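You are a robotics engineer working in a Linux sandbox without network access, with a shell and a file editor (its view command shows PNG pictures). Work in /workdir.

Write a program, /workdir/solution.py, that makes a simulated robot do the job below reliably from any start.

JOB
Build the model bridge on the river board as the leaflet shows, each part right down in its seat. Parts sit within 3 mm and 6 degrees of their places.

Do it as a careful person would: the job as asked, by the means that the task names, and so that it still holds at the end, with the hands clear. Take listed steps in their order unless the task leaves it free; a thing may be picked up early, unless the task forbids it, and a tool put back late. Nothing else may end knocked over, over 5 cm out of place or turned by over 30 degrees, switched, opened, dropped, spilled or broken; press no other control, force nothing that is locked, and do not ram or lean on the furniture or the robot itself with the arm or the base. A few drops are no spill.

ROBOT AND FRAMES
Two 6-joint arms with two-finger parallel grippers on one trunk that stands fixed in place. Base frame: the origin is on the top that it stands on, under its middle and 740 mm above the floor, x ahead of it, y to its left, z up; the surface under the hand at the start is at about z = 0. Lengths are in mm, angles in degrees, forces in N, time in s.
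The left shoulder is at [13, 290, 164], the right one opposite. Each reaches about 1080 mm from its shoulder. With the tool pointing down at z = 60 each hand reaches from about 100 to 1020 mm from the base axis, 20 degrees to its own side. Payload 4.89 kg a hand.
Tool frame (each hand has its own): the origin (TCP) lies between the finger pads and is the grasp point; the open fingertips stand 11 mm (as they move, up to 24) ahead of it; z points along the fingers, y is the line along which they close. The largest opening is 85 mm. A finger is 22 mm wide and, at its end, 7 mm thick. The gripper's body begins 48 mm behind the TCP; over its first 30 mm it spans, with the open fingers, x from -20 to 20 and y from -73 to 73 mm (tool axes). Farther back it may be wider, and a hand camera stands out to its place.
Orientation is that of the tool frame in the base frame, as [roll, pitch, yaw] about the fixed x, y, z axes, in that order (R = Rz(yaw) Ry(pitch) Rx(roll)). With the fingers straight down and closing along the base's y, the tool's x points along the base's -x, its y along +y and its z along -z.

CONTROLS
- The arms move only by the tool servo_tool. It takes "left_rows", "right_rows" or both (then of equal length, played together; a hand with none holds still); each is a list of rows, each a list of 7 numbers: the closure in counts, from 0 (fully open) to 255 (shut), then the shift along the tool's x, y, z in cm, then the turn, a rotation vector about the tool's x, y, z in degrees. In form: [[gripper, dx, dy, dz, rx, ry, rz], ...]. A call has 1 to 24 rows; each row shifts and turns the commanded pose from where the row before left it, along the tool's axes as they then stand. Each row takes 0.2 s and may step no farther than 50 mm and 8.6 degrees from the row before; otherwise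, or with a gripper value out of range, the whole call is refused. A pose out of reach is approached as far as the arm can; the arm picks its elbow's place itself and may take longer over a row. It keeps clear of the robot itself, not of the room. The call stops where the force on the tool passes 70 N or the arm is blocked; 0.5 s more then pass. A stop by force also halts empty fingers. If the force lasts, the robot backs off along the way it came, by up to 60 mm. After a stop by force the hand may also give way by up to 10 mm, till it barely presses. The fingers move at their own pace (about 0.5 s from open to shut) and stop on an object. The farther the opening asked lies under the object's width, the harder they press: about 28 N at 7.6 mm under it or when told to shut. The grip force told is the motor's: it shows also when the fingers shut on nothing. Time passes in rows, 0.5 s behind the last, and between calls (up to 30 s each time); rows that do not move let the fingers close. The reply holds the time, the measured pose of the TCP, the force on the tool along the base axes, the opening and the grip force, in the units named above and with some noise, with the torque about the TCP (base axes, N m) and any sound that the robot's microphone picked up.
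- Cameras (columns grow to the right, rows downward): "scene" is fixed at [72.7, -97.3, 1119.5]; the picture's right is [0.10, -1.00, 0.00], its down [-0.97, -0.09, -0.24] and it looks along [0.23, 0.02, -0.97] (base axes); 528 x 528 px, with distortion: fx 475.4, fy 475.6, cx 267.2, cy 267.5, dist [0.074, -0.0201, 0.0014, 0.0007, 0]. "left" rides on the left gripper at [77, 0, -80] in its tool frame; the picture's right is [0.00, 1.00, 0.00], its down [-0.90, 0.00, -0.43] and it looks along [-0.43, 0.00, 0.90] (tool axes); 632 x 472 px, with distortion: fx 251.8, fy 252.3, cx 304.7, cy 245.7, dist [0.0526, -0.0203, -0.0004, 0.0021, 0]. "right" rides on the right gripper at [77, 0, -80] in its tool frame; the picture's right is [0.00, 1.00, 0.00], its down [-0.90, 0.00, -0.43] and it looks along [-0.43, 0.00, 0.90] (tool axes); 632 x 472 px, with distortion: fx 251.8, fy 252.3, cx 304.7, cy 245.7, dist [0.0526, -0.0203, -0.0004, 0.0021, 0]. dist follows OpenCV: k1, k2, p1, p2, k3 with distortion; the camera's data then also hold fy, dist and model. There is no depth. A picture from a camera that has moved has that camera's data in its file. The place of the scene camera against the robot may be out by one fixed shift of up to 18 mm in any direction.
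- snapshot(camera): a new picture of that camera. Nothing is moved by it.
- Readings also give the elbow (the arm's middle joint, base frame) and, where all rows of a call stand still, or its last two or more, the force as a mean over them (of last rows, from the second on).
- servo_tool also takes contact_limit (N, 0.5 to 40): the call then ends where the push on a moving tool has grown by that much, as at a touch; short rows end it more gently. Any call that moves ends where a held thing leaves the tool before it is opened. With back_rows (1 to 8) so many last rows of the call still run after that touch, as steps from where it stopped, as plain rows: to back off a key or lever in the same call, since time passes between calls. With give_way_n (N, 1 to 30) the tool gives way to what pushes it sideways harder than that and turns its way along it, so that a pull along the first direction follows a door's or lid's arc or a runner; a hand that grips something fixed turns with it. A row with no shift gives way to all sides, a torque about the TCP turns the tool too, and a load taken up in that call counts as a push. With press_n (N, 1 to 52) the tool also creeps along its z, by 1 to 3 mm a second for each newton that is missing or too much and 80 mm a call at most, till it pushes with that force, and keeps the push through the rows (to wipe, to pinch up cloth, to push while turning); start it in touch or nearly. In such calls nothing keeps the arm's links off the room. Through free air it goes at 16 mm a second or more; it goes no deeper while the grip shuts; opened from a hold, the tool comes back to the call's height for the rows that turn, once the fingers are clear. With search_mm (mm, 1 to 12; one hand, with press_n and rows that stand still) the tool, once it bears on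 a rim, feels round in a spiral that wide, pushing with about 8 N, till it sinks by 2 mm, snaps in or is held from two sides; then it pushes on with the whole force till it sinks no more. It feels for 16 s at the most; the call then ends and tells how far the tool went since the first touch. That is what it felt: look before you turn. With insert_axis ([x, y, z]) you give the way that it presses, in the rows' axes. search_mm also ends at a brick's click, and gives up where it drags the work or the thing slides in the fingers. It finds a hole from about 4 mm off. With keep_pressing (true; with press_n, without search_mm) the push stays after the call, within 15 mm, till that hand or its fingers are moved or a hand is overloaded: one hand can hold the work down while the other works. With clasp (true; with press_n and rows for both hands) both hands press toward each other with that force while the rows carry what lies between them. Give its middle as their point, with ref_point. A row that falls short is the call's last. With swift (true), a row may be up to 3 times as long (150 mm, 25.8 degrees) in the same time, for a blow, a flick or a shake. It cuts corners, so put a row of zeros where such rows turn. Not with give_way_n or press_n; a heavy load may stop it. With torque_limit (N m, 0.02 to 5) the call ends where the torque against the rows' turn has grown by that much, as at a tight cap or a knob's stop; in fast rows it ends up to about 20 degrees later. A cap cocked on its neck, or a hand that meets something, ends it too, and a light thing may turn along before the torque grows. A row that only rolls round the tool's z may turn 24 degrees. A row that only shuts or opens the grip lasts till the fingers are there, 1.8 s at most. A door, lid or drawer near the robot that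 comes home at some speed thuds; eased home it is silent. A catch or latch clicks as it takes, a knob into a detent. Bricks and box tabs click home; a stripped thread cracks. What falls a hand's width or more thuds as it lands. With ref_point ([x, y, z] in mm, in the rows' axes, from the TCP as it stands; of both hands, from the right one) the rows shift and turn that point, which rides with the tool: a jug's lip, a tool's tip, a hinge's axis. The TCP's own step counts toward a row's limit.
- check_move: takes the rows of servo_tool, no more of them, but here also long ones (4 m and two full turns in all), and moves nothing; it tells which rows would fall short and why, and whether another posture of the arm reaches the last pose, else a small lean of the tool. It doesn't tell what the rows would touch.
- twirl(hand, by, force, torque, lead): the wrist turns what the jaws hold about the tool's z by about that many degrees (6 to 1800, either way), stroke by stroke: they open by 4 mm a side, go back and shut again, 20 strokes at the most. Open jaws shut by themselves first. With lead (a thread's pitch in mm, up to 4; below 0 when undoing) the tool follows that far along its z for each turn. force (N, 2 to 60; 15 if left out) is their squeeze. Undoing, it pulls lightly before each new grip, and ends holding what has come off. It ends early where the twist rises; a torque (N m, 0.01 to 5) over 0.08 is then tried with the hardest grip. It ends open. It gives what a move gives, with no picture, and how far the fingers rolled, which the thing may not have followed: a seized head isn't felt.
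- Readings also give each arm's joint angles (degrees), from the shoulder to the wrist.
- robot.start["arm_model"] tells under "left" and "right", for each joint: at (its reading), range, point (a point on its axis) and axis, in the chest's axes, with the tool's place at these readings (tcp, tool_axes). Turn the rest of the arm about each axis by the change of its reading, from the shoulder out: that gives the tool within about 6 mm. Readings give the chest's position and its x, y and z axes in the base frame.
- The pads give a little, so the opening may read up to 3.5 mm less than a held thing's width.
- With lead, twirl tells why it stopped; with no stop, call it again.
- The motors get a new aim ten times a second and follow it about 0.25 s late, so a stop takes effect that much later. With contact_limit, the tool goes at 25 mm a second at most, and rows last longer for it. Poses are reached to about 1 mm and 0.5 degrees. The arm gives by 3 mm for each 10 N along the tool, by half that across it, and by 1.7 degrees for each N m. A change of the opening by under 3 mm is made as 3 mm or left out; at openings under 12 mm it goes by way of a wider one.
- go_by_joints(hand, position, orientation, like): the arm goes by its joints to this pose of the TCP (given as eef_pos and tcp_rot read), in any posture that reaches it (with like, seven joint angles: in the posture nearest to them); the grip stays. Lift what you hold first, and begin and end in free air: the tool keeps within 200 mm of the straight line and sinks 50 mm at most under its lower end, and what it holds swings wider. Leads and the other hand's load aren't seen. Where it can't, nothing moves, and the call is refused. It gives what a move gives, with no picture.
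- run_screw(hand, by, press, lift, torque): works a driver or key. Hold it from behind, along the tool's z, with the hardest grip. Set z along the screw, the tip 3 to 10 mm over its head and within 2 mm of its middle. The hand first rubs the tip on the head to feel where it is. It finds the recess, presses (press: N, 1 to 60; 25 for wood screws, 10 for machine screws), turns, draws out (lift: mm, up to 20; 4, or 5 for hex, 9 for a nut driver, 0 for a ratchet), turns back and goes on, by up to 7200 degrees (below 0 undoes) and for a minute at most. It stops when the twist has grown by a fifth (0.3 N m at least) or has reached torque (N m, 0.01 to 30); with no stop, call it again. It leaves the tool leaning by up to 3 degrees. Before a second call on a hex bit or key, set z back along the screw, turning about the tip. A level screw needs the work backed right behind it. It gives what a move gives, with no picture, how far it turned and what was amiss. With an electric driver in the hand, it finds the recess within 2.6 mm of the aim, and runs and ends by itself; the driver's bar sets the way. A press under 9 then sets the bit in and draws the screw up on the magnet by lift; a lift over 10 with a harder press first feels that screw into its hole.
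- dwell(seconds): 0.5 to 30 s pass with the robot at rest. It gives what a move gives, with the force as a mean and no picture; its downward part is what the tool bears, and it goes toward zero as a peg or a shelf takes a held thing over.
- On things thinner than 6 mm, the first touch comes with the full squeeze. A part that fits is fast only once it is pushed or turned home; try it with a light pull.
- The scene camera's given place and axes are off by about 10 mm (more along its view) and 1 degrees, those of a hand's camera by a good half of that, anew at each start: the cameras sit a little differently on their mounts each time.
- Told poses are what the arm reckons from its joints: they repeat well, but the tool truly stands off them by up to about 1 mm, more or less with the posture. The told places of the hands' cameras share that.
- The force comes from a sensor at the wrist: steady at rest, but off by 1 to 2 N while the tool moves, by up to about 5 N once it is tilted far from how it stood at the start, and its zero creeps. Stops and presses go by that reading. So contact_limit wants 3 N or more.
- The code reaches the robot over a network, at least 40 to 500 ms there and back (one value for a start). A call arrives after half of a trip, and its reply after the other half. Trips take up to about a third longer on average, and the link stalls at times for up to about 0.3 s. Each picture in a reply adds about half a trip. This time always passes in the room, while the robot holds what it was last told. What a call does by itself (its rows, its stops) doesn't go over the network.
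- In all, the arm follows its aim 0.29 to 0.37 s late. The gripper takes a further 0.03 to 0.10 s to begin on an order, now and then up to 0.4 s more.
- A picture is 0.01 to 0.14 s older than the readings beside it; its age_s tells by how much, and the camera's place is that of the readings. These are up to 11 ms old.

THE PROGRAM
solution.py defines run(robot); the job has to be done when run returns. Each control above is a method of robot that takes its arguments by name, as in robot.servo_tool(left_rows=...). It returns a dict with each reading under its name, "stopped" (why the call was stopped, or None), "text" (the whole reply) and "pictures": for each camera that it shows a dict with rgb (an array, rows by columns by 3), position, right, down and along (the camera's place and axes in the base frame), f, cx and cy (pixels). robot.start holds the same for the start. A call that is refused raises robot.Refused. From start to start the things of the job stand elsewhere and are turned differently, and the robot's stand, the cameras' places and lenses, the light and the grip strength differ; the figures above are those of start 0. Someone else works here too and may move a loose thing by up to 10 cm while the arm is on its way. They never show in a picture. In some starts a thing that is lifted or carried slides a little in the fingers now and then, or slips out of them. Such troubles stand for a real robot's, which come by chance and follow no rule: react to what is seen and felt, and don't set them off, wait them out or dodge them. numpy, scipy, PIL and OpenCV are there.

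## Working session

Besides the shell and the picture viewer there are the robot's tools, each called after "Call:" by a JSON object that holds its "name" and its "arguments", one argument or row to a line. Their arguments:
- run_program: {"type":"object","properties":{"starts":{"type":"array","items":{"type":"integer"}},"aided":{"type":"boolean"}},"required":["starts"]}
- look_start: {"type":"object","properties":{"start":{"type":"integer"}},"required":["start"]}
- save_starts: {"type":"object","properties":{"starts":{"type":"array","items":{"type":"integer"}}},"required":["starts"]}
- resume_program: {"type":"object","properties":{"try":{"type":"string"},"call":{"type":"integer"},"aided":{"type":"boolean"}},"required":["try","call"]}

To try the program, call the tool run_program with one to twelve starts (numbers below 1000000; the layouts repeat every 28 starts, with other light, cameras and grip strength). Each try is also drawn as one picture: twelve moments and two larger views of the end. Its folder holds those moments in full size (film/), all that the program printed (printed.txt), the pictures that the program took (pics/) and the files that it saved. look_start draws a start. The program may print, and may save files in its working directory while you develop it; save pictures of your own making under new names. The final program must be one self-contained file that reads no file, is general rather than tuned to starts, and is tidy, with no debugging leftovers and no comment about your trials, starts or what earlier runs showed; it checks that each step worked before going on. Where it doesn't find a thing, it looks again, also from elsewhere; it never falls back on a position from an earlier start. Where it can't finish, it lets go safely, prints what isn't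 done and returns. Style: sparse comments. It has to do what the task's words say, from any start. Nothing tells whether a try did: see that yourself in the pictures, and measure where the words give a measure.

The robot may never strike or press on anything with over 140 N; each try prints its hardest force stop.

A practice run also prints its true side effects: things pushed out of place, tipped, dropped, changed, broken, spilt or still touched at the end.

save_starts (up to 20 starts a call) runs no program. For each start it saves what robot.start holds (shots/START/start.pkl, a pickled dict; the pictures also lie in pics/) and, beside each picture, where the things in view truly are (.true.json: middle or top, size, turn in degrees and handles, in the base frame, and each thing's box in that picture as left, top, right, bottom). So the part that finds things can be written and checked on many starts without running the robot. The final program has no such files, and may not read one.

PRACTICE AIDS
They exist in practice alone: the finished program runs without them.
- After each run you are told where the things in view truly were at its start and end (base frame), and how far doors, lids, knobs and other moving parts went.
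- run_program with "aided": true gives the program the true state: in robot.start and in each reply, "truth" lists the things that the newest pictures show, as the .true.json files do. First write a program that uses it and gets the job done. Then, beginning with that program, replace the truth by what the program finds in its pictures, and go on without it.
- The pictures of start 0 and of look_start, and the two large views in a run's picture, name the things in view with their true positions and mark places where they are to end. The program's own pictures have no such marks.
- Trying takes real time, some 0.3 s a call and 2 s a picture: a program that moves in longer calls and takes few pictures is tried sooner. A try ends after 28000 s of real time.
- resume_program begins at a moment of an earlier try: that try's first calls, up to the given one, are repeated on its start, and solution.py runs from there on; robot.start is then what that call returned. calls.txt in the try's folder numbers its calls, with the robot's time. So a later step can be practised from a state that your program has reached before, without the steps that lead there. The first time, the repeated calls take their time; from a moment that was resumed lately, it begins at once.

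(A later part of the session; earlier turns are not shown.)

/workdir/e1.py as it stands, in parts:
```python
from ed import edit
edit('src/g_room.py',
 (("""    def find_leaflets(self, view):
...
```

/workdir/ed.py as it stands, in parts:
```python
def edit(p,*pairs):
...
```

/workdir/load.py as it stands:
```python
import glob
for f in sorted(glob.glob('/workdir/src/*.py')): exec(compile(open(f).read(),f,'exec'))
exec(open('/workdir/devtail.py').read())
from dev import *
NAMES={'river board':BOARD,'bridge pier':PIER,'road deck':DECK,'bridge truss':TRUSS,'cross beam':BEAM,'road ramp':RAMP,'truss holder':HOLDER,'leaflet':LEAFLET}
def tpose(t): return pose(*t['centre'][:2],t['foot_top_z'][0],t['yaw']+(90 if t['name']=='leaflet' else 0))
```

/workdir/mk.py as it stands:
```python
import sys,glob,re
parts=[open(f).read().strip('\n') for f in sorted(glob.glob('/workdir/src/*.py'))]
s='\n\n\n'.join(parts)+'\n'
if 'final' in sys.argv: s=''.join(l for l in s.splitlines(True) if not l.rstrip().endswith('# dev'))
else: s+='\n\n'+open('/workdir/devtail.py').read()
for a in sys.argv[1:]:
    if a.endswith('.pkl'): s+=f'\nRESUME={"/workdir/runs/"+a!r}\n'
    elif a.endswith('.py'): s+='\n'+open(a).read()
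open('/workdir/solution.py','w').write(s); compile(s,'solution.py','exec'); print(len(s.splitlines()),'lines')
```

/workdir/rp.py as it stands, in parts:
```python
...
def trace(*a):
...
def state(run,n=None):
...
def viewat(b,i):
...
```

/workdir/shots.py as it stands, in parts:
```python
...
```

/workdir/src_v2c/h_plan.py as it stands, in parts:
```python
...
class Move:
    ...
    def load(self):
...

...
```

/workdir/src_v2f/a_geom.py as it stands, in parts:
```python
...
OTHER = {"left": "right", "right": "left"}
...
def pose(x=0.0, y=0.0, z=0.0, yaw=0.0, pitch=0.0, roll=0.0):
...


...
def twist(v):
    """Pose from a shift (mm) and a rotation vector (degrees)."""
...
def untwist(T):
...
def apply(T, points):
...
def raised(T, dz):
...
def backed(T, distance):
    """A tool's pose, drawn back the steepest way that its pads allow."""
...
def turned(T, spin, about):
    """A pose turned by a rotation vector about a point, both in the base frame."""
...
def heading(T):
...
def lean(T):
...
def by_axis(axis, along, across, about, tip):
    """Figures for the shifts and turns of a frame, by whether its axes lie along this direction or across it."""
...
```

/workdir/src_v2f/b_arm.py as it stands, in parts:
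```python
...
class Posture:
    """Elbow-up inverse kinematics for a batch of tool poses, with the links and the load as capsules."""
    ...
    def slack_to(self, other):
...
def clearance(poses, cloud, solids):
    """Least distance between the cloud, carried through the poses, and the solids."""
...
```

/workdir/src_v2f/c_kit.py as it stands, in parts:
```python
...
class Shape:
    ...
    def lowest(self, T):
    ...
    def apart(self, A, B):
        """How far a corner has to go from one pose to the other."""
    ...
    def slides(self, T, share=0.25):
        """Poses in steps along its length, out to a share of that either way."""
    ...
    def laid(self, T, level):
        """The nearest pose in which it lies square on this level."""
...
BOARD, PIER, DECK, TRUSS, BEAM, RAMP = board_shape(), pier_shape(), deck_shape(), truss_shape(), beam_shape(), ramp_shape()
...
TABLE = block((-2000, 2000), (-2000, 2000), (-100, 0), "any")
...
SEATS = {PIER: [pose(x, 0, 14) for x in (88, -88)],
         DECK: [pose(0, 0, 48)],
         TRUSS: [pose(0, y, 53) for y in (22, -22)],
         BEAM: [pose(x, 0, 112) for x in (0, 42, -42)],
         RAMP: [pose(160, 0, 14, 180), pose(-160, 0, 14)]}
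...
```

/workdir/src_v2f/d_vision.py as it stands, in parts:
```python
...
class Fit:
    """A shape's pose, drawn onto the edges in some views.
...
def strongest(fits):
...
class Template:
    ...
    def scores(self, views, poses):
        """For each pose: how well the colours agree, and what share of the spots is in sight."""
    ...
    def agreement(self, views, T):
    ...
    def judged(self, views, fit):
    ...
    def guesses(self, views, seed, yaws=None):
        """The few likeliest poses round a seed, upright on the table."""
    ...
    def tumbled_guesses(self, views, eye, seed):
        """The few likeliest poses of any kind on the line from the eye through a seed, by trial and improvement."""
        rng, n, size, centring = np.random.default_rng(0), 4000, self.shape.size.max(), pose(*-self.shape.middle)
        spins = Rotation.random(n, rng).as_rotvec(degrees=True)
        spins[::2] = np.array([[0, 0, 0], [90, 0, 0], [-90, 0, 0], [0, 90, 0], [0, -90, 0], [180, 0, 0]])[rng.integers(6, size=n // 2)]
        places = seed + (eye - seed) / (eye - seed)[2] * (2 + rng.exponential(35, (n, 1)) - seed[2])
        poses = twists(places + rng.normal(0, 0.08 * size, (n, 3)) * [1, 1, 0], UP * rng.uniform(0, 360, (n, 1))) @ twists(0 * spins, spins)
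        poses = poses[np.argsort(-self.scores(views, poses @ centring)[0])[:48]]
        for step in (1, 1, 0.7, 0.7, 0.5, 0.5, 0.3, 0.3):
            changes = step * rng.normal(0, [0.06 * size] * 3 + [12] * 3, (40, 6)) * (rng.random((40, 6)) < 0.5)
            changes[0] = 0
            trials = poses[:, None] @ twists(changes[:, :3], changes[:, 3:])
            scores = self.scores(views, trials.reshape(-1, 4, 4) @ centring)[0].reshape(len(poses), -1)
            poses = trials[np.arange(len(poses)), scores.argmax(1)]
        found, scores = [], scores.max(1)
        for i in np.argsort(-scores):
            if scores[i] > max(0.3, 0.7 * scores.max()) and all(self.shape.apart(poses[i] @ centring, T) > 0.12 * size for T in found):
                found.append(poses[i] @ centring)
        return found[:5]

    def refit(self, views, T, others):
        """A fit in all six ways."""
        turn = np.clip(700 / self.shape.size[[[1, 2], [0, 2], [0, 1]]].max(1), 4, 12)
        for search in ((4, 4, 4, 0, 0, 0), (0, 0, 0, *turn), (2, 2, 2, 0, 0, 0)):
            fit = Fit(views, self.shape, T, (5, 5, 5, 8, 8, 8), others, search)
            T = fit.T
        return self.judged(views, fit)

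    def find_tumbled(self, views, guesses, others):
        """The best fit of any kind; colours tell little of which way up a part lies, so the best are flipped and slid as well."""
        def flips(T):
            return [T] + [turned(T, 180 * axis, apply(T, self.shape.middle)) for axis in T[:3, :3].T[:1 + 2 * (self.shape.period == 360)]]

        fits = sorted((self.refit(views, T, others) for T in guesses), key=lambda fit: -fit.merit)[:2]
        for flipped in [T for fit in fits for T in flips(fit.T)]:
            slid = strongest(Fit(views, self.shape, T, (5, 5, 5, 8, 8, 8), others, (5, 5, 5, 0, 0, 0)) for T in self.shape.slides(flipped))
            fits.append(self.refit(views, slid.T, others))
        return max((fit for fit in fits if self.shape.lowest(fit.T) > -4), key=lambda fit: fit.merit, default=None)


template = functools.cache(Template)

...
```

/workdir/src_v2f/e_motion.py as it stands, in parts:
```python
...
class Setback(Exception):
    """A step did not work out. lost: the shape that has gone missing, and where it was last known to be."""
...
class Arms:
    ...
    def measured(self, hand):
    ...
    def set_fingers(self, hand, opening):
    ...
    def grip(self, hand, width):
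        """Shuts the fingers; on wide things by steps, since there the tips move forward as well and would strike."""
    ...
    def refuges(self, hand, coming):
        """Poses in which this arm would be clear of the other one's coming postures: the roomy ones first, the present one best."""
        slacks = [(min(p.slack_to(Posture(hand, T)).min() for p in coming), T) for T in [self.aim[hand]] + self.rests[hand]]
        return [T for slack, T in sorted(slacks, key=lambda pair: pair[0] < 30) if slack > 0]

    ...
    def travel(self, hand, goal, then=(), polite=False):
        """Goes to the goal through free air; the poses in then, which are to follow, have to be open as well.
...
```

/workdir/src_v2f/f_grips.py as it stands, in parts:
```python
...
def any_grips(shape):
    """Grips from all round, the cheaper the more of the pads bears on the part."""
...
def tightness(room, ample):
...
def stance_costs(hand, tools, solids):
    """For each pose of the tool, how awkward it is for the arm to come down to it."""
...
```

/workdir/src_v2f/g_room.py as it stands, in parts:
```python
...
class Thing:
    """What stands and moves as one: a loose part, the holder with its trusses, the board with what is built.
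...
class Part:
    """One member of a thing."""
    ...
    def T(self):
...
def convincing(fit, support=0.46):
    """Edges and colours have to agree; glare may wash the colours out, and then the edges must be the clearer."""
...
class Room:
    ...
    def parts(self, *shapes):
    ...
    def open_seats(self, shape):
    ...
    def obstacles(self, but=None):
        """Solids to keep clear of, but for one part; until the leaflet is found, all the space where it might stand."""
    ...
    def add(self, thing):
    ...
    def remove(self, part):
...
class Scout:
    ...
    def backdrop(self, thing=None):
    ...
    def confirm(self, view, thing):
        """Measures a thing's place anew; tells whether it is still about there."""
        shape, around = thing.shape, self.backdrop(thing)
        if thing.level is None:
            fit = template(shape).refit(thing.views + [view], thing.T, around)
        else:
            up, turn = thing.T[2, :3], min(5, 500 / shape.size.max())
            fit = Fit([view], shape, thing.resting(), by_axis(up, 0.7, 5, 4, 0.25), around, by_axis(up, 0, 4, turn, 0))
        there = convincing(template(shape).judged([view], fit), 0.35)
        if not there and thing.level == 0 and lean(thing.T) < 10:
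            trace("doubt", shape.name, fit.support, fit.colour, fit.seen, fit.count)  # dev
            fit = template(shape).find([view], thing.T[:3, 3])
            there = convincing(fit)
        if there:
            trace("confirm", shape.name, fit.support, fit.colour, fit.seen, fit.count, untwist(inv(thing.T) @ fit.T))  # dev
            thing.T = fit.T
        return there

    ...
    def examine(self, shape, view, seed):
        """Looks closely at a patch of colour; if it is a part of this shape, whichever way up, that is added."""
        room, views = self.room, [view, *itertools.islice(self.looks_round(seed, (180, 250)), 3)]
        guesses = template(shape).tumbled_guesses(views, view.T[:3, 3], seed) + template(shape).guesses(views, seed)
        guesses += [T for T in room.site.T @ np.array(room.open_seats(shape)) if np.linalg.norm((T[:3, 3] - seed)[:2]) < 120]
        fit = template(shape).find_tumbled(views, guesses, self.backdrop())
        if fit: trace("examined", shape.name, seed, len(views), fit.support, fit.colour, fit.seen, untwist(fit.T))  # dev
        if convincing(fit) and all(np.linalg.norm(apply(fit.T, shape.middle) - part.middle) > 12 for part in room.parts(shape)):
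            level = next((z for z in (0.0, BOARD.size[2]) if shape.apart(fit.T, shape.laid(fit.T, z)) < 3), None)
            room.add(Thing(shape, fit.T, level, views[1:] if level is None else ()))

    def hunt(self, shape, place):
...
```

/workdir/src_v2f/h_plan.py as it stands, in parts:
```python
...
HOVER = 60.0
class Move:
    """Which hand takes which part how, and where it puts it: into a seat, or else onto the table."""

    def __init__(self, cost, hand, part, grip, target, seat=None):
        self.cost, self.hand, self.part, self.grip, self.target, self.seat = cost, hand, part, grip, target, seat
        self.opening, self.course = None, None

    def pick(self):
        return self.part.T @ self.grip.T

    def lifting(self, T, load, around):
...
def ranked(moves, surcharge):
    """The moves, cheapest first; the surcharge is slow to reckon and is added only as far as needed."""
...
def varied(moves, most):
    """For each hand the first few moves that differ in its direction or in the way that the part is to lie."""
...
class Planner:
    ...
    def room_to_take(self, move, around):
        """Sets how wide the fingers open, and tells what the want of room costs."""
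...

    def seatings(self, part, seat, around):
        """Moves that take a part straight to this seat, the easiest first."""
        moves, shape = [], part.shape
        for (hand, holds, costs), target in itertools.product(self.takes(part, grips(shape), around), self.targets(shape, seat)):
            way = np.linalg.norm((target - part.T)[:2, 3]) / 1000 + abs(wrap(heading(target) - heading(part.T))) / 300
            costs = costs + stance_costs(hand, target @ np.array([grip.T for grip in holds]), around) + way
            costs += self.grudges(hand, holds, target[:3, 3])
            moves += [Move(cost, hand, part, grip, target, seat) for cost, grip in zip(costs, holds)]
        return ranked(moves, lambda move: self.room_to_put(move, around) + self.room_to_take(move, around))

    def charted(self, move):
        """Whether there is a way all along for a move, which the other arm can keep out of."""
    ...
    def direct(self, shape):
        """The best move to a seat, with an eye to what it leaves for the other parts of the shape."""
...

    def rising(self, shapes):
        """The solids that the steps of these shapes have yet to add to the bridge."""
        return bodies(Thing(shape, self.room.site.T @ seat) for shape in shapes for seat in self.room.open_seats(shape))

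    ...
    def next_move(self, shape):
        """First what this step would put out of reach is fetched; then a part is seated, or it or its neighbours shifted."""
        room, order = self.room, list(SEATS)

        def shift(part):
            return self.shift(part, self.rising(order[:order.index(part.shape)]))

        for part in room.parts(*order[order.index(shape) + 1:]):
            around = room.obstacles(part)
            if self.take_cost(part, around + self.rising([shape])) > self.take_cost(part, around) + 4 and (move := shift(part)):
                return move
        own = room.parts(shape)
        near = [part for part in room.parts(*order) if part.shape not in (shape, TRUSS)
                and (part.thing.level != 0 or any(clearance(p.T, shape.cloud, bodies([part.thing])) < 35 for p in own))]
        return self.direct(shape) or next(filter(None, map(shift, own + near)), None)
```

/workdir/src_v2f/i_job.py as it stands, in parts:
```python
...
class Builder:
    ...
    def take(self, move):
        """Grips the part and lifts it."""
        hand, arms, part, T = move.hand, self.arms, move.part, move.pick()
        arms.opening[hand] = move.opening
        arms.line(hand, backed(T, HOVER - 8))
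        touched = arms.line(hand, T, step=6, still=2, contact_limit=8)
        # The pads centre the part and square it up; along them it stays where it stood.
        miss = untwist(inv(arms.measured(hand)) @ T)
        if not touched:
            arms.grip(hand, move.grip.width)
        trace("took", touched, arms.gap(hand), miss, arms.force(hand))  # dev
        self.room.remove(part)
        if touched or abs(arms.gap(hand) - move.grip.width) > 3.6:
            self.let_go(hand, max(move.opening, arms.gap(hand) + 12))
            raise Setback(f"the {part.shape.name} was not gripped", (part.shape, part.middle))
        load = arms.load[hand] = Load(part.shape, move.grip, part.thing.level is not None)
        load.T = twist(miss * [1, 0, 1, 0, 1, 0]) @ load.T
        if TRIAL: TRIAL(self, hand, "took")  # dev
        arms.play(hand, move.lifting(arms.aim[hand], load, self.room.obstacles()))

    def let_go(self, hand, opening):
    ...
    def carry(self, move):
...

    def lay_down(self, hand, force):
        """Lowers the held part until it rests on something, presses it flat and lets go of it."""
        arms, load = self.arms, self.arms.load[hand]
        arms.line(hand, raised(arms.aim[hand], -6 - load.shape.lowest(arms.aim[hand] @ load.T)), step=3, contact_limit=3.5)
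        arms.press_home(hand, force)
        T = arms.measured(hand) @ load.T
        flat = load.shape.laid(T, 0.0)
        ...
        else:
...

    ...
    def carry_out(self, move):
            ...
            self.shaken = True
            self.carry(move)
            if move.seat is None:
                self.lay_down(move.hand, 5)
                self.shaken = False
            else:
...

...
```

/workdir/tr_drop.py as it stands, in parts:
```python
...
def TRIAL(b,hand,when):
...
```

```bash
cd /workdir && export OMP_NUM_THREADS=1 OPENBLAS_NUM_THREADS=1 && python - <<'E'
from ed import edit
edit('src/d_vision.py',
("""        return max((fit for fit in fits if self.shape.lowest(fit.T) > -4), key=lambda fit: fit.merit, default=None)
""","""        fits = [fit for fit in fits if self.shape.lowest(fit.T) > -4 and clearance(fit.T, self.shape.cloud, others) > -8]
        return max(fits, key=lambda fit: fit.merit * max(fit.evidence, 0) ** 0.5, default=None)
"""))
E
cat > t_f.py <<'E'
exec(open('/workdir/rp.py').read())
import re,sys
for run in sorted(glob.glob('runs/03[34]_*'))[int(sys.argv[1])::2]:
    run=run[5:]; R=None
    for l in open(f'runs/{run}/trace.txt'):
        m=re.match(r'#(\d+) examined (\w+) \[(.*?)\] (\d) ([\d.]+) ([\d.]+) ([\d.]+) \[(.*?)\]',l)
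        if not m or float(m[5])<0.5 or float(m[7])<1.25: continue
        n=int(m[1]); sh={s.name:s for s in SEATS}[m[2]]; T=twist(np.array(m[8].split(),float)); seed=np.array(m[3].split(),float)
        R,b=state(run,n-1); ids=[i for i in range(n,0,-1) if R[i][0]=='snapshot'][:int(m[4])][::-1]
        vs=[viewat(b,i) for i in ids]; mid=apply(T,sh.middle); tp=template(sh)
        for t in list(b.room.things):
            if t.shape is sh: b.room.things.remove(t)
        oth=b.scout.backdrop()
        tr=min((k for k in R[n][2]['truth'] if 'centre' in k),key=lambda k:np.linalg.norm(np.array(k['centre'])-mid))
        g=tp.tumbled_guesses(vs,vs[0].T[:3,3],seed)+tp.guesses(vs,seed)
        f=tp.find_tumbled(vs,g,oth)
        print(run,n,sh.name,'true tilt %3d old %3d'%(tr['tilt'],lean(T)),f and 'new %3d s %.2f c %.2f off %.1f'%(lean(f.T),f.support,f.colour,np.linalg.norm(apply(f.T,sh.middle)-tr['centre'])), '<<<' if not f or abs(lean(f.T)-tr['tilt'])>8 else '',flush=True)
E
(timeout 570 python t_f.py 0 > a.txt &  timeout 570 python t_f.py 1 > b.txt; wait); sort a.txt b.txt
```

```text
033_start56 1002 ramp true tilt   0 old   1 new   1 s 0.67 c 0.80 off 0.6 
033_start56 476 deck true tilt  29 old  29 new  29 s 0.71 c 0.70 off 1.1 
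033_start56 594 beam true tilt   0 old   5 new   5 s 0.80 c 0.87 off 1.6 
033_start56 63 pier true tilt   0 old   4 new   4 s 0.66 c 0.79 off 1.7 
033_start56 693 ramp true tilt   0 old   2 new   2 s 0.82 c 0.77 off 1.1 
033_start56 780 ramp true tilt   0 old   1 new   1 s 0.73 c 0.83 off 0.3 
033_start56 903 ramp true tilt   0 old   0 new   0 s 0.73 c 0.81 off 1.1 
033_start58 164 deck true tilt  35 old  35 new  35 s 0.68 c 0.77 off 1.1 
033_start58 284 beam true tilt  83 old  94 new  94 s 0.56 c 0.94 off 0.6 <<<
033_start58 62 pier true tilt  90 old  85 new  85 s 0.67 c 0.82 off 1.5 
033_start58 676 deck true tilt   0 old   0 new   0 s 0.58 c 0.45 off 1.3 
033_start58 697 deck true tilt   0 old   0 new   0 s 0.54 c 0.48 off 1.2 
033_start58 719 deck true tilt   0 old   0 new   0 s 0.54 c 0.49 off 1.3 
033_start58 747 beam true tilt   0 old   1 new   1 s 0.69 c 0.90 off 0.3 
033_start58 807 deck true tilt   0 old   0 new   0 s 0.57 c 0.54 off 1.2 
033_start64 152 deck true tilt  18 old  18 new  18 s 0.67 c 0.81 off 0.9 
033_start64 255 beam true tilt  57 old  56 new  56 s 0.77 c 0.97 off 0.4 
033_start64 392 beam true tilt  90 old  89 new  89 s 0.82 c 0.91 off 0.3 
033_start64 490 ramp true tilt  90 old  90 new 100 s 0.26 c 0.50 off 6.6 <<<
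033_start64 548 ramp true tilt  90 old  90 new  93 s 0.33 c 0.58 off 2.8 
033_start64 58 pier true tilt  90 old  88 new  88 s 0.70 c 0.91 off 0.7 
033_start64 583 ramp true tilt  90 old  89 new  89 s 0.58 c 0.85 off 0.4 
033_start66 129 pier true tilt 180 old 179 new 179 s 0.68 c 0.96 off 1.0 
033_start66 221 deck true tilt   0 old   0 new   0 s 0.78 c 0.73 off 0.7 
033_start66 381 beam true tilt  90 old  86 new  84 s 0.73 c 0.85 off 0.7 
033_start66 482 beam true tilt   0 old   0 new   0 s 0.76 c 0.83 off 0.4 
033_start66 516 ramp true tilt   0 old   1 new   1 s 0.66 c 0.70 off 0.5 
033_start66 57 pier true tilt   0 old 178 new   0 s 0.63 c 0.75 off 1.1 
033_start66 582 ramp true tilt  90 old  90 new  89 s 0.68 c 0.93 off 0.6 
033_start66 651 ramp true tilt   0 old   0 new   0 s 0.79 c 0.67 off 0.5 
034_start56 143 deck true tilt   0 old   0 new   0 s 0.72 c 0.74 off 0.5 
034_start56 240 beam true tilt   0 old   4 new   4 s 0.87 c 0.84 off 1.3 
034_start56 356 ramp true tilt   0 old   1 new   1 s 0.78 c 0.65 off 1.2 
034_start56 413 ramp true tilt   0 old   0 new   1 s 0.81 c 0.79 off 0.5 
034_start56 62 pier true tilt   0 old   6 new   6 s 0.65 c 0.85 off 1.5 
034_start58 124 pier true tilt 180 old 177 new 174 s 0.65 c 0.98 off 1.4 
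034_start58 217 deck true tilt   0 old   0 new   0 s 0.72 c 0.77 off 0.6 
034_start58 323 beam true tilt   0 old   3 new   3 s 0.85 c 0.89 off 0.9 
034_start58 420 ramp true tilt  90 old  89 new  89 s 0.67 c 0.81 off 1.0 
034_start58 500 ramp true tilt  90 old  90 new  90 s 0.53 c 0.81 off 0.9 
034_start58 58 pier true tilt   0 old 178 new   1 s 0.68 c 0.75 off 0.7 
034_start64 146 deck true tilt  14 old  14 new  14 s 0.75 c 0.75 off 0.7 
034_start64 313 beam true tilt  90 old  55 new  56 s 0.58 c 0.81 off 3.3 <<<
034_start64 396 beam true tilt  90 old  91 new  91 s 0.71 c 0.81 off 0.8 
034_start64 481 ramp true tilt  16 old  17 new  18 s 0.70 c 0.78 off 1.5 
034_start64 547 ramp true tilt  90 old  92 new  92 s 0.73 c 0.85 off 1.5 
034_start64 60 pier true tilt   0 old   0 new 179 s 0.67 c 0.86 off 9.7 <<<
034_start82 155 deck true tilt  20 old  20 new  20 s 0.72 c 0.73 off 0.5 
034_start82 218 beam true tilt 180 old   2 new 177 s 0.79 c 0.86 off 0.5 
034_start82 57 pier true tilt  90 old  90 new  90 s 0.72 c 0.91 off 1.0 
034_start82 639 beam true tilt 180 old   1 new 179 s 0.55 c 0.88 off 0.5 
034_start82 662 beam true tilt 180 old 177 new  62 s 0.68 c 0.89 off 27.3 <<<
034_start82 674 beam true tilt 180 old 177 new 177 s 0.69 c 0.92 off 1.0 
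034_start82 716 beam true tilt 180 old  46 new 177 s 0.70 c 0.89 off 0.5 
034_start82 728 beam true tilt 180 old 177 new  25 s 0.68 c 0.87 off 4.4 <<<
034_start83 154 deck true tilt   0 old   0 new   0 s 0.76 c 0.72 off 1.2 
034_start83 206 beam true tilt   0 old   3 new   3 s 0.86 c 0.94 off 1.6 
034_start83 353 ramp true tilt   0 old   0 new   0 s 0.79 c 0.77 off 1.1 
034_start83 414 ramp true tilt   0 old   1 new   1 s 0.69 c 0.74 off 0.5 
034_start83 64 pier true tilt   0 old   5 new   4 s 0.64 c 0.83 off 1.2 
```

```bash
cd /workdir && export OMP_NUM_THREADS=1 OPENBLAS_NUM_THREADS=1 && cat > t_g.py <<'E'
exec(open('/workdir/rp.py').read())
import re,sys
def dbg(run,n):
    l=next(l for l in open(f'runs/{run}/trace.txt') if l.startswith(f'#{n} examined'))
    m=re.match(r'#(\d+) examined (\w+) \[(.*?)\] (\d) ([\d.]+) ([\d.]+) ([\d.]+) \[(.*?)\]',l)
    sh={s.name:s for s in SEATS}[m[2]]; T=twist(np.array(m[8].split(),float)); seed=np.array(m[3].split(),float)
    R,b=state(run,n-1); ids=[i for i in range(n,0,-1) if R[i][0]=='snapshot'][:int(m[4])][::-1]
    vs=[viewat(b,i) for i in ids]; mid=apply(T,sh.middle); tp=template(sh)
    for t in list(b.room.things):
        if t.shape is sh: b.room.things.remove(t)
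    oth=b.scout.backdrop(); print(run,n,ids,mid.round(),min((k for k in R[n][2]['truth'] if 'centre' in k),key=lambda k:np.linalg.norm(np.array(k['centre'])-mid))['centre'])
    g=tp.tumbled_guesses(vs,vs[0].T[:3,3],seed)+tp.guesses(vs,seed)
    for P in [T]+g:
        f=tp.refit(vs,P,oth); print('  guess col %.2f apart %.0f -> s %.2f c %.2f ev %.0f apart %.0f low %.1f clr %.1f tilt %.0f'%(tp.agreement(vs,P)[0],sh.apart(P,T),f.support,f.colour,f.evidence,sh.apart(f.T,T),sh.lowest(f.T),clearance(f.T,sh.cloud,oth),lean(f.T)))
    return vs
for a in (('033_start64',490),('033_start64',548),('034_start64',60)): dbg(*a)
E
python t_g.py; python shots.py 033_start64 0.5 481 484 487 490 539 542
```

```text
033_start64 490 [481, 484, 487, 490] [ 384. -135.   22.] [384.0, -135.0, 22.0]
  guess col 0.79 apart 0 -> s 0.72 c 0.79 ev 61 apart 0 low 0.0 clr 9.7 tilt 90
  guess col 0.90 apart 44 -> s 0.44 c 0.83 ev 29 apart 19 low -18.8 clr 9.0 tilt 83
  guess col 0.90 apart 29 -> s 0.41 c 0.82 ev 24 apart 19 low -18.7 clr 9.2 tilt 83
  guess col 0.89 apart 99 -> s 0.39 c 0.72 ev 24 apart 68 low -3.3 clr 15.0 tilt 91
  guess col 0.89 apart 129 -> s 0.16 c 0.87 ev -42 apart 131 low -63.8 clr 28.1 tilt 111
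  guess col 0.89 apart 120 -> s 0.28 c 0.83 ev -4 apart 108 low -48.5 clr 9.5 tilt 116
033_start64 548 [539, 542, 545, 548] [ 326. -233.   21.] [317.0, -214.0, 22.0]
  guess col 0.77 apart 0 -> s 0.50 c 0.76 ev 34 apart 0 low -2.3 clr 40.0 tilt 91
  guess col 0.89 apart 84 -> s 0.64 c 0.80 ev 73 apart 65 low -4.4 clr 40.0 tilt 94
  guess col 0.89 apart 141 -> s 0.22 c 0.83 ev -13 apart 127 low -75.7 clr 40.0 tilt 110
  guess col 0.89 apart 29 -> s 0.50 c 0.76 ev 34 apart 0 low -2.1 clr 40.0 tilt 91
  guess col 0.89 apart 165 -> s 0.40 c 0.62 ev 16 apart 177 low -82.0 clr 40.0 tilt 96
  guess col 0.88 apart 100 -> s 0.70 c 0.80 ev 89 apart 66 low -5.4 clr 40.0 tilt 95
034_start64 60 [51, 54, 57, 60] [328. 193.  44.] [329.0, 193.0, 43.0]
  guess col 0.88 apart 0 -> s 0.67 c 0.88 ev 128 apart 0 low 20.6 clr 0.8 tilt 0
  guess col 0.89 apart 57 -> s 0.67 c 0.86 ev 163 apart 57 low 10.3 clr -6.6 tilt 180
  guess col 0.89 apart 63 -> s 0.67 c 0.86 ev 163 apart 57 low 10.3 clr -6.6 tilt 180
  guess col 0.89 apart 61 -> s 0.67 c 0.86 ev 163 apart 57 low 10.3 clr -6.6 tilt 180
  guess col 0.89 apart 67 -> s 0.67 c 0.86 ev 163 apart 57 low 10.3 clr -6.6 tilt 180
  guess col 0.88 apart 9 -> s 0.67 c 0.86 ev 128 apart 0 low 20.6 clr 0.8 tilt 0
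  guess col 0.77 apart 22 -> s 0.68 c 0.86 ev 129 apart 0 low 20.6 clr 0.8 tilt 0
```

```bash
cd /workdir && export OMP_NUM_THREADS=1 OPENBLAS_NUM_THREADS=1 && python - <<'E'
from ed import edit
edit('src/d_vision.py',
("""        poses = poses[np.argsort(-self.scores(views, poses @ centring)[0])[:48]]
""","""        poses = poses[np.argsort(-rate(poses))[:48]]
"""),
("""            scores = self.scores(views, trials.reshape(-1, 4, 4) @ centring)[0].reshape(len(poses), -1)
""","""            scores = rate(trials.reshape(-1, 4, 4)).reshape(len(poses), -1)
"""),
("""        spins = Rotation.random(n, rng).as_rotvec(degrees=True)
""","""
        def rate(poses):
            lowest = (poses[:, 2, :3] @ (self.shape.hull.points - self.shape.middle).T).min(1) + poses[:, 2, 3]
            return self.scores(views, poses @ centring)[0] + np.minimum(lowest + 3, 0) / 60

        spins = Rotation.random(n, rng).as_rotvec(degrees=True)
"""),
(("""    def refit(self, views, T, others):""","""template = functools"""),
'''    def refit(self, views, T, others, level=None):
        """A fit in all six ways, or with the shape lying square on a level."""
        if level is None:
            turn = np.clip(700 / self.shape.size[[[1, 2], [0, 2], [0, 1]]].max(1), 4, 12)
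            for search in ((4, 4, 4, 0, 0, 0), (0, 0, 0, *turn), (2, 2, 2, 0, 0, 0)):
                fit = Fit(views, self.shape, T, (5, 5, 5, 8, 8, 8), others, search)
                T = fit.T
        else:
            up, turn = T[2, :3], min(5, 500 / self.shape.size.max())
            fit = Fit(views, self.shape, self.shape.laid(T, level), by_axis(up, 0.7, 5, 4, 0.25), others, by_axis(up, 0, 4, turn, 0))
        fit.level = level
        return self.judged(views, fit)

    def find_tumbled(self, views, guesses, others):
        """The best fit of any kind; colours tell little of which way up a part lies, so the best are flipped and slid as well."""
        shape = self.shape

        def flips(T):
            return [T] + [turned(T, 180 * axis, apply(T, shape.middle)) for axis in T[:3, :3].T[:1 + 2 * (shape.period == 360)]]

        def worth(fit):
            return fit.merit * max(fit.evidence, 0) ** 0.5 * (1 if fit.level is None else 1.15)

        fits = sorted((self.refit(views, T, others) for T in guesses), key=lambda fit: -fit.merit)[:2]
        for flipped in [T for fit in fits for T in flips(fit.T)]:
            slid = strongest(Fit(views, shape, T, (5, 5, 5, 8, 8, 8), others, (5, 5, 5, 0, 0, 0)) for T in shape.slides(flipped))
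            fits.append(self.refit(views, slid.T, others))
        fits += [self.refit(views, fit.T, others, level) for fit in fits for level in (0.0, BOARD.size[2])
                 if shape.apart(fit.T, shape.laid(fit.T, level)) < 9]
        return max((fit for fit in fits if shape.lowest(fit.T) > -4 and clearance(fit.T, shape.cloud, others) > -8), key=worth, default=None)


'''))
edit('src/g_room.py',
(("""        shape, around = thing.shape, self.backdrop(thing)
        if thing.level is None:""","""        if not there and thing.level == 0"""),
"""        shape = thing.shape
        fit = template(shape).refit(thing.views + [view], thing.T, self.backdrop(thing), thing.level)
        there = convincing(template(shape).judged([view], fit), 0.35)
"""),
("""            level = next((z for z in (0.0, BOARD.size[2]) if shape.apart(fit.T, shape.laid(fit.T, z)) < 3), None)
            room.add(Thing(shape, fit.T, level, views[1:] if level is None else ()))
""","""            room.add(Thing(shape, fit.T, fit.level, views[1:] if fit.level is None else ()))
"""))
E
sed -i "s/f and 'new %3d s/f and str(f.level)+' new %3d s/" t_f.py
(timeout 575 python t_f.py 0 > a.txt &  timeout 575 python t_f.py 1 > b.txt; wait); sort a.txt b.txt | sed 's/_start/_/; s/true tilt//'
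```

```text
033_56 1002 ramp    0 old   1 0.0 new   0 s 0.67 c 0.79 off 0.3 
033_56 476 deck   29 old  29 None new  29 s 0.71 c 0.70 off 1.1 
033_56 594 beam    0 old   5 20.04 new   0 s 0.69 c 0.88 off 0.7 
033_56 63 pier    0 old   4 20.04 new   0 s 0.64 c 0.75 off 1.2 
033_56 693 ramp    0 old   2 0.0 new   0 s 0.82 c 0.77 off 0.9 
033_56 780 ramp    0 old   1 0.0 new   0 s 0.72 c 0.82 off 0.3 
033_56 903 ramp    0 old   0 0.0 new   0 s 0.73 c 0.81 off 0.9 
033_58 164 deck   35 old  35 None new  35 s 0.68 c 0.77 off 1.1 
033_58 284 beam   83 old  94 20.04 new  89 s 0.54 c 0.93 off 0.9 
033_58 62 pier   90 old  85 20.04 new  90 s 0.64 c 0.79 off 0.7 
033_58 676 deck    0 old   0 0.0 new   0 s 0.58 c 0.45 off 1.1 
033_58 697 deck    0 old   0 0.0 new   0 s 0.54 c 0.46 off 1.0 
033_58 719 deck    0 old   0 0.0 new   0 s 0.54 c 0.46 off 1.1 
033_58 747 beam    0 old   1 None new   1 s 0.69 c 0.90 off 0.3 
033_58 807 deck    0 old   0 0.0 new   0 s 0.56 c 0.54 off 0.9 
033_64 152 deck   18 old  18 None new  18 s 0.67 c 0.81 off 0.9 
033_64 255 beam   57 old  56 None new  56 s 0.77 c 0.97 off 0.4 
033_64 392 beam   90 old  89 0.0 new  89 s 0.80 c 0.91 off 0.3 
033_64 490 ramp   90 old  90 0.0 new  90 s 0.72 c 0.79 off 0.5 
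033_64 548 ramp   90 old  90 0.0 new  90 s 0.57 c 0.79 off 1.7 
033_64 58 pier   90 old  88 0.0 new  89 s 0.69 c 0.91 off 0.5 
033_64 583 ramp   90 old  89 0.0 new  89 s 0.58 c 0.86 off 0.3 
033_66 129 pier  180 old 179 0.0 new 179 s 0.68 c 0.95 off 1.1 
033_66 221 deck    0 old   0 0.0 new   0 s 0.78 c 0.73 off 0.7 
033_66 381 beam   90 old  86 0.0 new  89 s 0.73 c 0.85 off 0.9 
033_66 482 beam    0 old   0 None new   0 s 0.76 c 0.83 off 0.4 
033_66 516 ramp    0 old   1 0.0 new   0 s 0.68 c 0.70 off 0.3 
033_66 57 pier    0 old 178 20.04 new   0 s 0.63 c 0.76 off 0.9 
033_66 582 ramp   90 old  90 0.0 new  90 s 0.63 c 0.93 off 0.5 
033_66 651 ramp    0 old   0 20.04 new   0 s 0.78 c 0.66 off 1.5 
034_56 143 deck    0 old   0 0.0 new   0 s 0.72 c 0.74 off 0.5 
034_56 240 beam    0 old   4 0.0 new   0 s 0.82 c 0.84 off 1.0 
034_56 356 ramp    0 old   1 0.0 new   0 s 0.76 c 0.66 off 0.8 
034_56 413 ramp    0 old   0 0.0 new   0 s 0.81 c 0.79 off 0.2 
034_56 62 pier    0 old   6 None new   6 s 0.65 c 0.85 off 1.5 
034_58 124 pier  180 old 177 0.0 new 179 s 0.62 c 0.95 off 0.8 
034_58 217 deck    0 old   0 0.0 new   0 s 0.72 c 0.77 off 0.6 
034_58 323 beam    0 old   3 0.0 new   0 s 0.85 c 0.84 off 0.7 
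034_58 420 ramp   90 old  89 0.0 new  89 s 0.67 c 0.81 off 1.1 
034_58 500 ramp   90 old  90 0.0 new  90 s 0.53 c 0.81 off 0.9 
034_58 58 pier    0 old 178 20.04 new   0 s 0.67 c 0.73 off 0.5 
034_64 146 deck   14 old  14 None new  14 s 0.75 c 0.75 off 0.7 
034_64 313 beam   90 old  55 0.0 new  90 s 0.70 c 0.85 off 0.8 
034_64 396 beam   90 old  91 0.0 new  90 s 0.70 c 0.81 off 0.7 
034_64 481 ramp   16 old  17 None new  18 s 0.70 c 0.78 off 1.5 
034_64 547 ramp   90 old  92 0.0 new  90 s 0.69 c 0.87 off 0.9 
034_64 60 pier    0 old   0 20.04 new   0 s 0.67 c 0.86 off 1.0 
034_82 155 deck   20 old  20 None new  20 s 0.72 c 0.74 off 0.5 
034_82 218 beam  180 old   2 0.0 new 179 s 0.77 c 0.83 off 0.9 
034_82 57 pier   90 old  90 0.0 new  90 s 0.72 c 0.91 off 0.8 
034_82 639 beam  180 old   1 None new 179 s 0.55 c 0.88 off 0.5 
034_82 662 beam  180 old 177 None new  62 s 0.68 c 0.89 off 27.3 <<<
034_82 674 beam  180 old 177 None new 177 s 0.69 c 0.92 off 1.0 
034_82 716 beam  180 old  46 None new 177 s 0.70 c 0.89 off 0.5 
034_82 728 beam  180 old 177 None new  25 s 0.68 c 0.87 off 4.4 <<<
034_83 154 deck    0 old   0 20.04 new   0 s 0.76 c 0.71 off 1.1 
034_83 206 beam    0 old   3 0.0 new   0 s 0.83 c 0.91 off 0.9 
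034_83 353 ramp    0 old   0 0.0 new   0 s 0.77 c 0.77 off 0.8 
034_83 414 ramp    0 old   1 0.0 new   0 s 0.69 c 0.74 off 0.5 
034_83 64 pier    0 old   5 0.0 new   0 s 0.61 c 0.85 off 0.6 
```

```bash
cd /workdir && grep -H "slipped out" runs/*/printed.txt | sed 's/runs\///; s/\/printed.txt//' ; ls -d runs/*/ | wc -l; grep -H -c "" runs/0{29,30,32}_*/printed.txt | tr '\n' ' ' | sed 's/runs\///g; s/\/printed.txt//g'; cat runs/0{29,30,32}_*/printed.txt | sort | uniq -c
```

```text
011_start2:the pier slipped out of the left hand
015_start14:the beam slipped out of the right hand
015_start14:the beam slipped out of the left hand
015_start15:the ramp slipped out of the left hand
016_start14:the ramp slipped out of the right hand
016_start26:the ramp slipped out of the right hand
016_start9:the deck slipped out of the left hand
016_start9:the deck slipped out of the left hand
020_start28:the ramp slipped out of the right hand
020_start32:the deck slipped out of the left hand
020_start32:the ramp slipped out of the left hand
020_start38:the deck slipped out of the left hand
024_start55:the ramp slipped out of the right hand
025_start41:the ramp slipped out of the right hand
025_start55:the pier slipped out of the left hand
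029_start54:the ramp slipped out of the right hand
029_start54:the ramp slipped out of the right hand
030_start72:the deck slipped out of the left hand
032_start76:the ramp slipped out of the right hand
107
029_start54:3 029_start56:2 029_start58:1 029_start59:1 029_start61:2 029_start64:1 030_start65:2 030_start66:1 030_start68:1 030_start71:2 030_start72:3 030_start73:2 030_start74:1 032_start75:1 032_start76:3 032_start77:1 032_start78:2 032_start79:1 032_start80:1 032_start81:2      20 The bridge is built.
      1 a beam does not seem to be in its seat
      1 a ramp does not seem to be in its seat
      1 the deck slipped out of the left hand
      5 the pier is no longer where it was
      2 the ramp is no longer where it was
      3 the ramp slipped out of the right hand
```

```bash
cd /workdir && export OMP_NUM_THREADS=1 OPENBLAS_NUM_THREADS=1 && cp src/* src_v2f/ && python - <<'E'
from ed import edit
edit('src/h_plan.py',
('''    """Which hand takes which part how, and where it puts it: into a seat, or else onto the table."""
''','''    """Which hand takes which part how, and where it puts it: into a seat, onto the table, or within reach of an onward move."""
'''),
("""        self.opening, self.course = None, None
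""","""        self.opening, self.course, self.onward = None, None, None
"""),
('''    def rising(self, shapes):''','''    def hand_over(self, part):
        """For a truss that lies flat: one hand holds it up by its edges, and the other takes it on by its faces."""
        around = self.room.obstacles(part)
        targets = np.array([pose(x, y, 220, yaw, 0, roll) for x, y, yaw, roll in itertools.product(
            (330, 400), (0, 150, -150), (0, 30, 150, 180, 210, 330), (45, -45))])
        takes = [Move(cost - abs(grip.T[0, 3]) / 20, hand, part, grip, part.T)
                 for hand, fitting, costs in self.takes(part, any_grips(TRUSS), around) for grip, cost in zip(fitting, costs)]
        for take in varied(ranked(takes, lambda move: self.room_to_take(move, around)), 4):
            costs = stance_costs(take.hand, targets @ take.grip.T, around)
            for i in np.argsort(costs)[:min(12, (costs < np.inf).sum())]:
                take.target, giver = targets[i], Posture(take.hand, raised(targets[i], 28) @ take.grip.T)
                offered = Part(Thing(TRUSS, raised(targets[i], 28), None))
                moves = (move for seat in self.room.open_seats(TRUSS) for move in self.seatings(offered, seat, around, giver))
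                take.onward = next(moves, None)
                if take.onward and self.charted(take):
                    return take

    def rising(self, shapes):'''),
('''    def seatings(self, part, seat, around):
        """Moves that take a part straight to this seat, the easiest first."""
''','''    def seatings(self, part, seat, around, giver=None):
        """Moves that take a part straight to this seat, the easiest first; giver: the posture of an arm that holds the part."""
'''),
("""            moves += [Move(cost, hand, part, grip, target, seat) for cost, grip in zip(costs, holds)]
""","""            if giver:
                picks = part.T @ np.array([grip.T for grip in holds])
                room = np.min([Posture(hand, backed(picks, distance)).slack_to(giver) for distance in (0, 30, HOVER)], 0)
                costs += tightness(room, 20) if hand != giver.hand else np.inf
            moves += [Move(cost, hand, part, grip, target, seat) for cost, grip in zip(costs, holds)]
"""),
("""        return self.direct(shape) or next(filter(None, map(shift, own + near)), None)
""","""        flat = [part for part in own if shape is TRUSS and lean(part.T) > 45]
        return self.direct(shape) or next(filter(None, itertools.chain(map(self.hand_over, flat), map(shift, own + near))), None)
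"""))
edit('src/i_job.py',
("""        if TRIAL: TRIAL(self, hand, "took")  # dev
""","""        if arms.load[OTHER[hand]]:
            self.let_go(OTHER[hand], 85)
        if TRIAL: TRIAL(self, hand, "took")  # dev
"""),
('''    def lay_down(self, hand, force):''','''    def pass_on(self, move):
        """Has the other hand take the held part and carry it on; gives that hand's move."""
        arms, onward = self.arms, move.onward
        onward.part.thing.T = arms.measured(move.hand) @ arms.load[move.hand].T
        trace("onward", onward.hand, onward.cost, untwist(onward.part.T), untwist(onward.grip.T), untwist(move.grip.T))  # dev
        self.room.things.append(onward.part.thing)
        arms.set_fingers(onward.hand, onward.opening)
        if not arms.travel(onward.hand, backed(onward.pick(), HOVER), then=[onward.pick()]):
            self.room.remove(onward.part)
            raise Setback(f"the {onward.hand} hand found no way to the other one")
        self.take(onward)
        self.carry(onward)
        return onward

    def lay_down(self, hand, force):'''),
("""            self.carry(move)
            if move.seat is None:""","""            self.carry(move)
            move = self.pass_on(move) if move.onward else move
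            if move.seat is None:"""))
edit('src/e_motion.py',
("""for T in [self.aim[hand]] + self.rests[hand]]""","""for T in [self.aim[hand]] + self.rests[hand]]"""))
E
sed -n 1,58p src/a_geom.py | grep -n "def pose" -A8
cat > t_ho.py <<'E'
exec(open('/workdir/rp.py').read())
import sys
class OK(Fake):
    def check_move(s,**k): return {'text':''}
for run in sys.argv[1:]:
    tr=open(f'runs/{run}/trace.txt').read().split('\n'); n=int(next(l for l in tr if 'move truss' in l).split()[0][1:])
    R,b=state(run,n); room=b.room; part=room.parts(TRUSS)[0]; room.remove(part); rng=np.random.default_rng(1)
    spots=b.planner.spots(room.obstacles()); mid=(room.site.T[:3,3]+part.T[:3,3])/2; k=0
    for p in sorted(spots,key=lambda p:np.linalg.norm(p-mid))[:40]:
        T=TRUSS.laid(pose(*p,rng.uniform(0,360),0,90)@pose(z=-36),0.0)
        if clearance(T,TRUSS.cloud,[s for s in room.obstacles() if s is not TABLE])<3: continue
        th=Thing(TRUSS,T); room.things.append(th); t=time.time(); tr0=trace; trace=lambda *a:None
        m=b.planner.hand_over(Part(th)); trace=tr0; room.things.remove(th)
        print(run,p[:2],round(heading(T)),'%.1fs'%(time.time()-t),m and (m.hand,m.grip.T[0,3].round(),m.target[:3,3].round(),round(heading(m.target)),round(m.onward.cost,1),m.onward.grip.T[0,3].round(),round(180-lean(m.onward.grip.T))))
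        k+=1
        if k==3: break
E
python t_ho.py 032_start75 032_start77 032_start80 034_start82 030_start68
```

```text
23:def pose(x=0.0, y=0.0, z=0.0, yaw=0.0, pitch=0.0, roll=0.0):
24-    T = np.eye(4)
25-    T[:3, :3] = Rotation.from_euler("xyz", [roll, pitch, yaw], degrees=True).as_matrix()
26-    T[:3, 3] = x, y, z
27-    return T
28-
29-
30-def tool(x, y, z, yaw=0.0, tilt=0.0):
31-    """Fingers down, the camera behind the heading yaw; tilt leans the hand about its closing line."""
032_start75 [160. 200.] -89 1.9s ('left', np.float64(45.0), array([330., 150., 220.]), -30, np.float64(10.5), np.float64(-26.0), 20)
032_start75 [160. 240.] 119 0.3s ('right', np.float64(45.0), array([ 330., -150.,  220.]), -150, np.float64(10.4), np.float64(-40.0), 0)
032_start75 [160. 280.] 109 0.6s ('right', np.float64(-45.0), array([ 330., -150.,  220.]), -150, np.float64(10.4), np.float64(26.0), 20)
032_start77 [280.  40.] 112 0.7s ('left', np.float64(37.0), array([330., 150., 220.]), -30, np.float64(12.7), np.float64(-45.0), 20)
032_start77 [280. 200.] 10 0.3s ('left', np.float64(-45.0), array([330., 150., 220.]), -30, np.float64(12.3), np.float64(42.0), 10)
032_start77 [ 400. -160.] -89 0.2s ('right', np.float64(45.0), array([ 330., -150.,  220.]), -150, np.float64(12.7), np.float64(-42.0), 10)
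032_start80 [160. -80.] 112 0.3s ('right', np.float64(29.0), array([ 330., -150.,  220.]), -150, np.float64(12.0), np.float64(-42.0), 10)
032_start80 [440. 160.] 147 0.5s ('left', np.float64(45.0), array([330., 150., 220.]), -30, np.float64(10.5), np.float64(-26.0), 20)
032_start80 [400. 200.] -89 0.2s ('left', np.float64(-45.0), array([330., 150., 220.]), -30, np.float64(10.4), np.float64(26.0), 20)
034_start82 [ 400. -600.] 52 0.5s ('right', np.float64(-45.0), array([ 330., -150.,  220.]), 150, np.float64(11.0), np.float64(40.0), 0)
034_start82 [ 400. -640.] 112 0.2s ('right', np.float64(45.0), array([ 330., -150.,  220.]), -150, np.float64(11.0), np.float64(-26.0), 20)
034_start82 [ 120. -600.] 152 0.3s ('right', np.float64(-29.0), array([ 330., -150.,  220.]), 150, np.float64(11.3), np.float64(42.0), 10)
030_start68 [400. 160.] 112 0.3s ('left', np.float64(-45.0), array([330., 150., 220.]), -30, np.float64(10.4), np.float64(26.0), 20)
030_start68 [400. 200.] 147 0.2s ('left', np.float64(-45.0), array([330., 150., 220.]), -30, np.float64(10.4), np.float64(26.0), 20)
030_start68 [400. 240.] -76 0.2s ('left', np.float64(-45.0), array([330., 150., 220.]), -30, np.float64(10.4), np.float64(26.0), 20)
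```

```bash
cd /workdir && sed -i '1s/.*/DROP=dict(pier=0,deck=0,truss=2,beam=0,ramp=0)/' tr_drop.py && python mk.py tr_drop.py
```

```text
2352 lines
```

Call:
{"name": "run_program", "arguments": {
  "starts": [56,82],
  "aided": true
}}

```text
start 56: the program ran to its end; ended at 661 s after 365 calls; force stops 0; side effects: none; picture: runs/035_start56/film.png
truly, at the start (base frame, mm): river board middle [198.0, 80.0, 10.0], turned 75.0 degrees; bridge pier middle [454.0, 220.0, 23.0], turned -143.0 degrees; road ramp middle [203.0, -286.0, 24.0], turned 10.0 degrees; bridge pier middle [461.0, 316.0, 23.0], turned -171.0 degrees; road ramp middle [365.0, -448.0, 24.0], turned 16.0 degrees; road deck middle [290.0, 424.0, 7.0], turned -31.0 degrees; bridge truss middle [410.0, -4.0, 48.0], turned -113.0 degrees; bridge truss middle [451.0, -21.0, 48.0], turned -113.0 degrees; cross beam middle [446.0, 116.0, 10.0], turned -127.0 degrees; cross beam middle [450.0, -378.0, 10.0], turned -112.0 degrees; cross beam middle [488.0, -232.0, 10.0], turned -99.0 degrees; leaflet middle [615.0, 5.0, 133.0], turned -89.0 degrees; truss holder middle [430.0, -13.0, 13.0], turned -113.0 degrees
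truly, at the end (base frame, mm): river board middle [199.0, 81.0, 10.0], turned 75.0 degrees; bridge pier middle [175.0, -4.0, 37.0], turned -105.0 degrees; road ramp middle [241.0, 234.0, 38.0], turned -105.0 degrees; bridge pier middle [222.0, 166.0, 37.0], turned -105.0 degrees; road ramp middle [157.0, -73.0, 38.0], turned 75.0 degrees; road deck middle [199.0, 81.0, 55.0], turned -105.0 degrees; bridge truss middle [220.0, 75.0, 89.0], turned -105.0 degrees; bridge truss middle [177.0, 86.0, 89.0], turned -105.0 degrees; cross beam middle [210.0, 121.0, 122.0], turned -105.0 degrees; cross beam middle [188.0, 40.0, 122.0], turned -105.0 degrees; cross beam middle [198.0, 81.0, 122.0], turned -105.0 degrees; truss holder middle [431.0, -13.0, 13.0], turned -113.0 degrees; leaflet middle [615.0, 5.0, 133.0], turned -89.0 degrees
the deck was not gripped
the truss slipped (test, 0.17)
the truss slipped (test, 0.90)
The bridge is built.

start 82: the program ran to its end; ended at 1007 s after 562 calls; force stops 0; side effects: none; picture: runs/035_start82/film.png
truly, at the start (base frame, mm): river board middle [245.0, -381.0, 10.0], turned -89.0 degrees; bridge pier middle [462.0, -161.0, 23.0], turned 3.0 degrees; road ramp middle [127.0, -758.0, 24.0], turned 122.0 degrees; bridge pier middle [347.0, -167.0, 23.0], turned -58.0 degrees; road ramp middle [251.0, -852.0, 24.0], turned -86.0 degrees; road deck middle [344.0, -9.0, 7.0], turned 144.0 degrees; bridge truss middle [367.0, -452.0, 48.0], turned -81.0 degrees; bridge truss middle [411.0, -446.0, 48.0], turned -81.0 degrees; cross beam middle [402.0, -207.0, 10.0], turned 176.0 degrees; cross beam middle [338.0, -697.0, 10.0], turned 120.0 degrees; cross beam middle [416.0, -645.0, 10.0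], turned 5.0 degrees; antler piece middle [315.0, 149.0, 56.0], turned -90.0 degrees; moose muzzle middle [315.0, 187.0, 38.0], turned -90.0 degrees; fir sapling middle [315.0, 225.0, 44.0], turned -90.0 degrees; slotted holder middle [315.0, 225.0, 13.0], turned -90.0 degrees; moose scarf middle [315.0, 263.0, 43.0], turned -90.0 degrees
truly, at the end (base frame, mm): river board middle [245.0, -381.0, 10.0], turned -89.0 degrees; bridge pier middle [246.0, -470.0, 37.0], turned 91.0 degrees; road ramp middle [242.0, -79.0, 24.0], turned 180.0 degrees; bridge pier middle [244.0, -294.0, 37.0], turned -89.0 degrees; road ramp middle [240.0, 0.0, 24.0], turned -180.0 degrees; road deck middle [246.0, -382.0, 55.0], turned 91.0 degrees; bridge truss middle [338.0, -306.0, 23.0], turned -123.0 degrees; bridge truss middle [268.0, -382.0, 89.0], turned -89.0 degrees; cross beam middle [401.0, -200.0, 10.0], turned -90.0 degrees; cross beam middle [362.0, -120.0, 10.0], turned -30.0 degrees; cross beam middle [360.0, -320.0, 10.0], turned -60.0 degrees; leaflet middle [608.0, -383.0, 133.0], turned -91.0 degrees; truss holder middle [389.0, -449.0, 13.0], turned -81.0 degrees; antler piece middle [315.0, 149.0, 56.0], turned -90.0 degrees; moose scarf middle [315.0, 263.0, 43.0], turned -90.0 degrees
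the truss slipped (test, 0.70)
the truss slipped (test, 0.30)
Not in place: 1 x truss, 3 x beam, 2 x ramp
```

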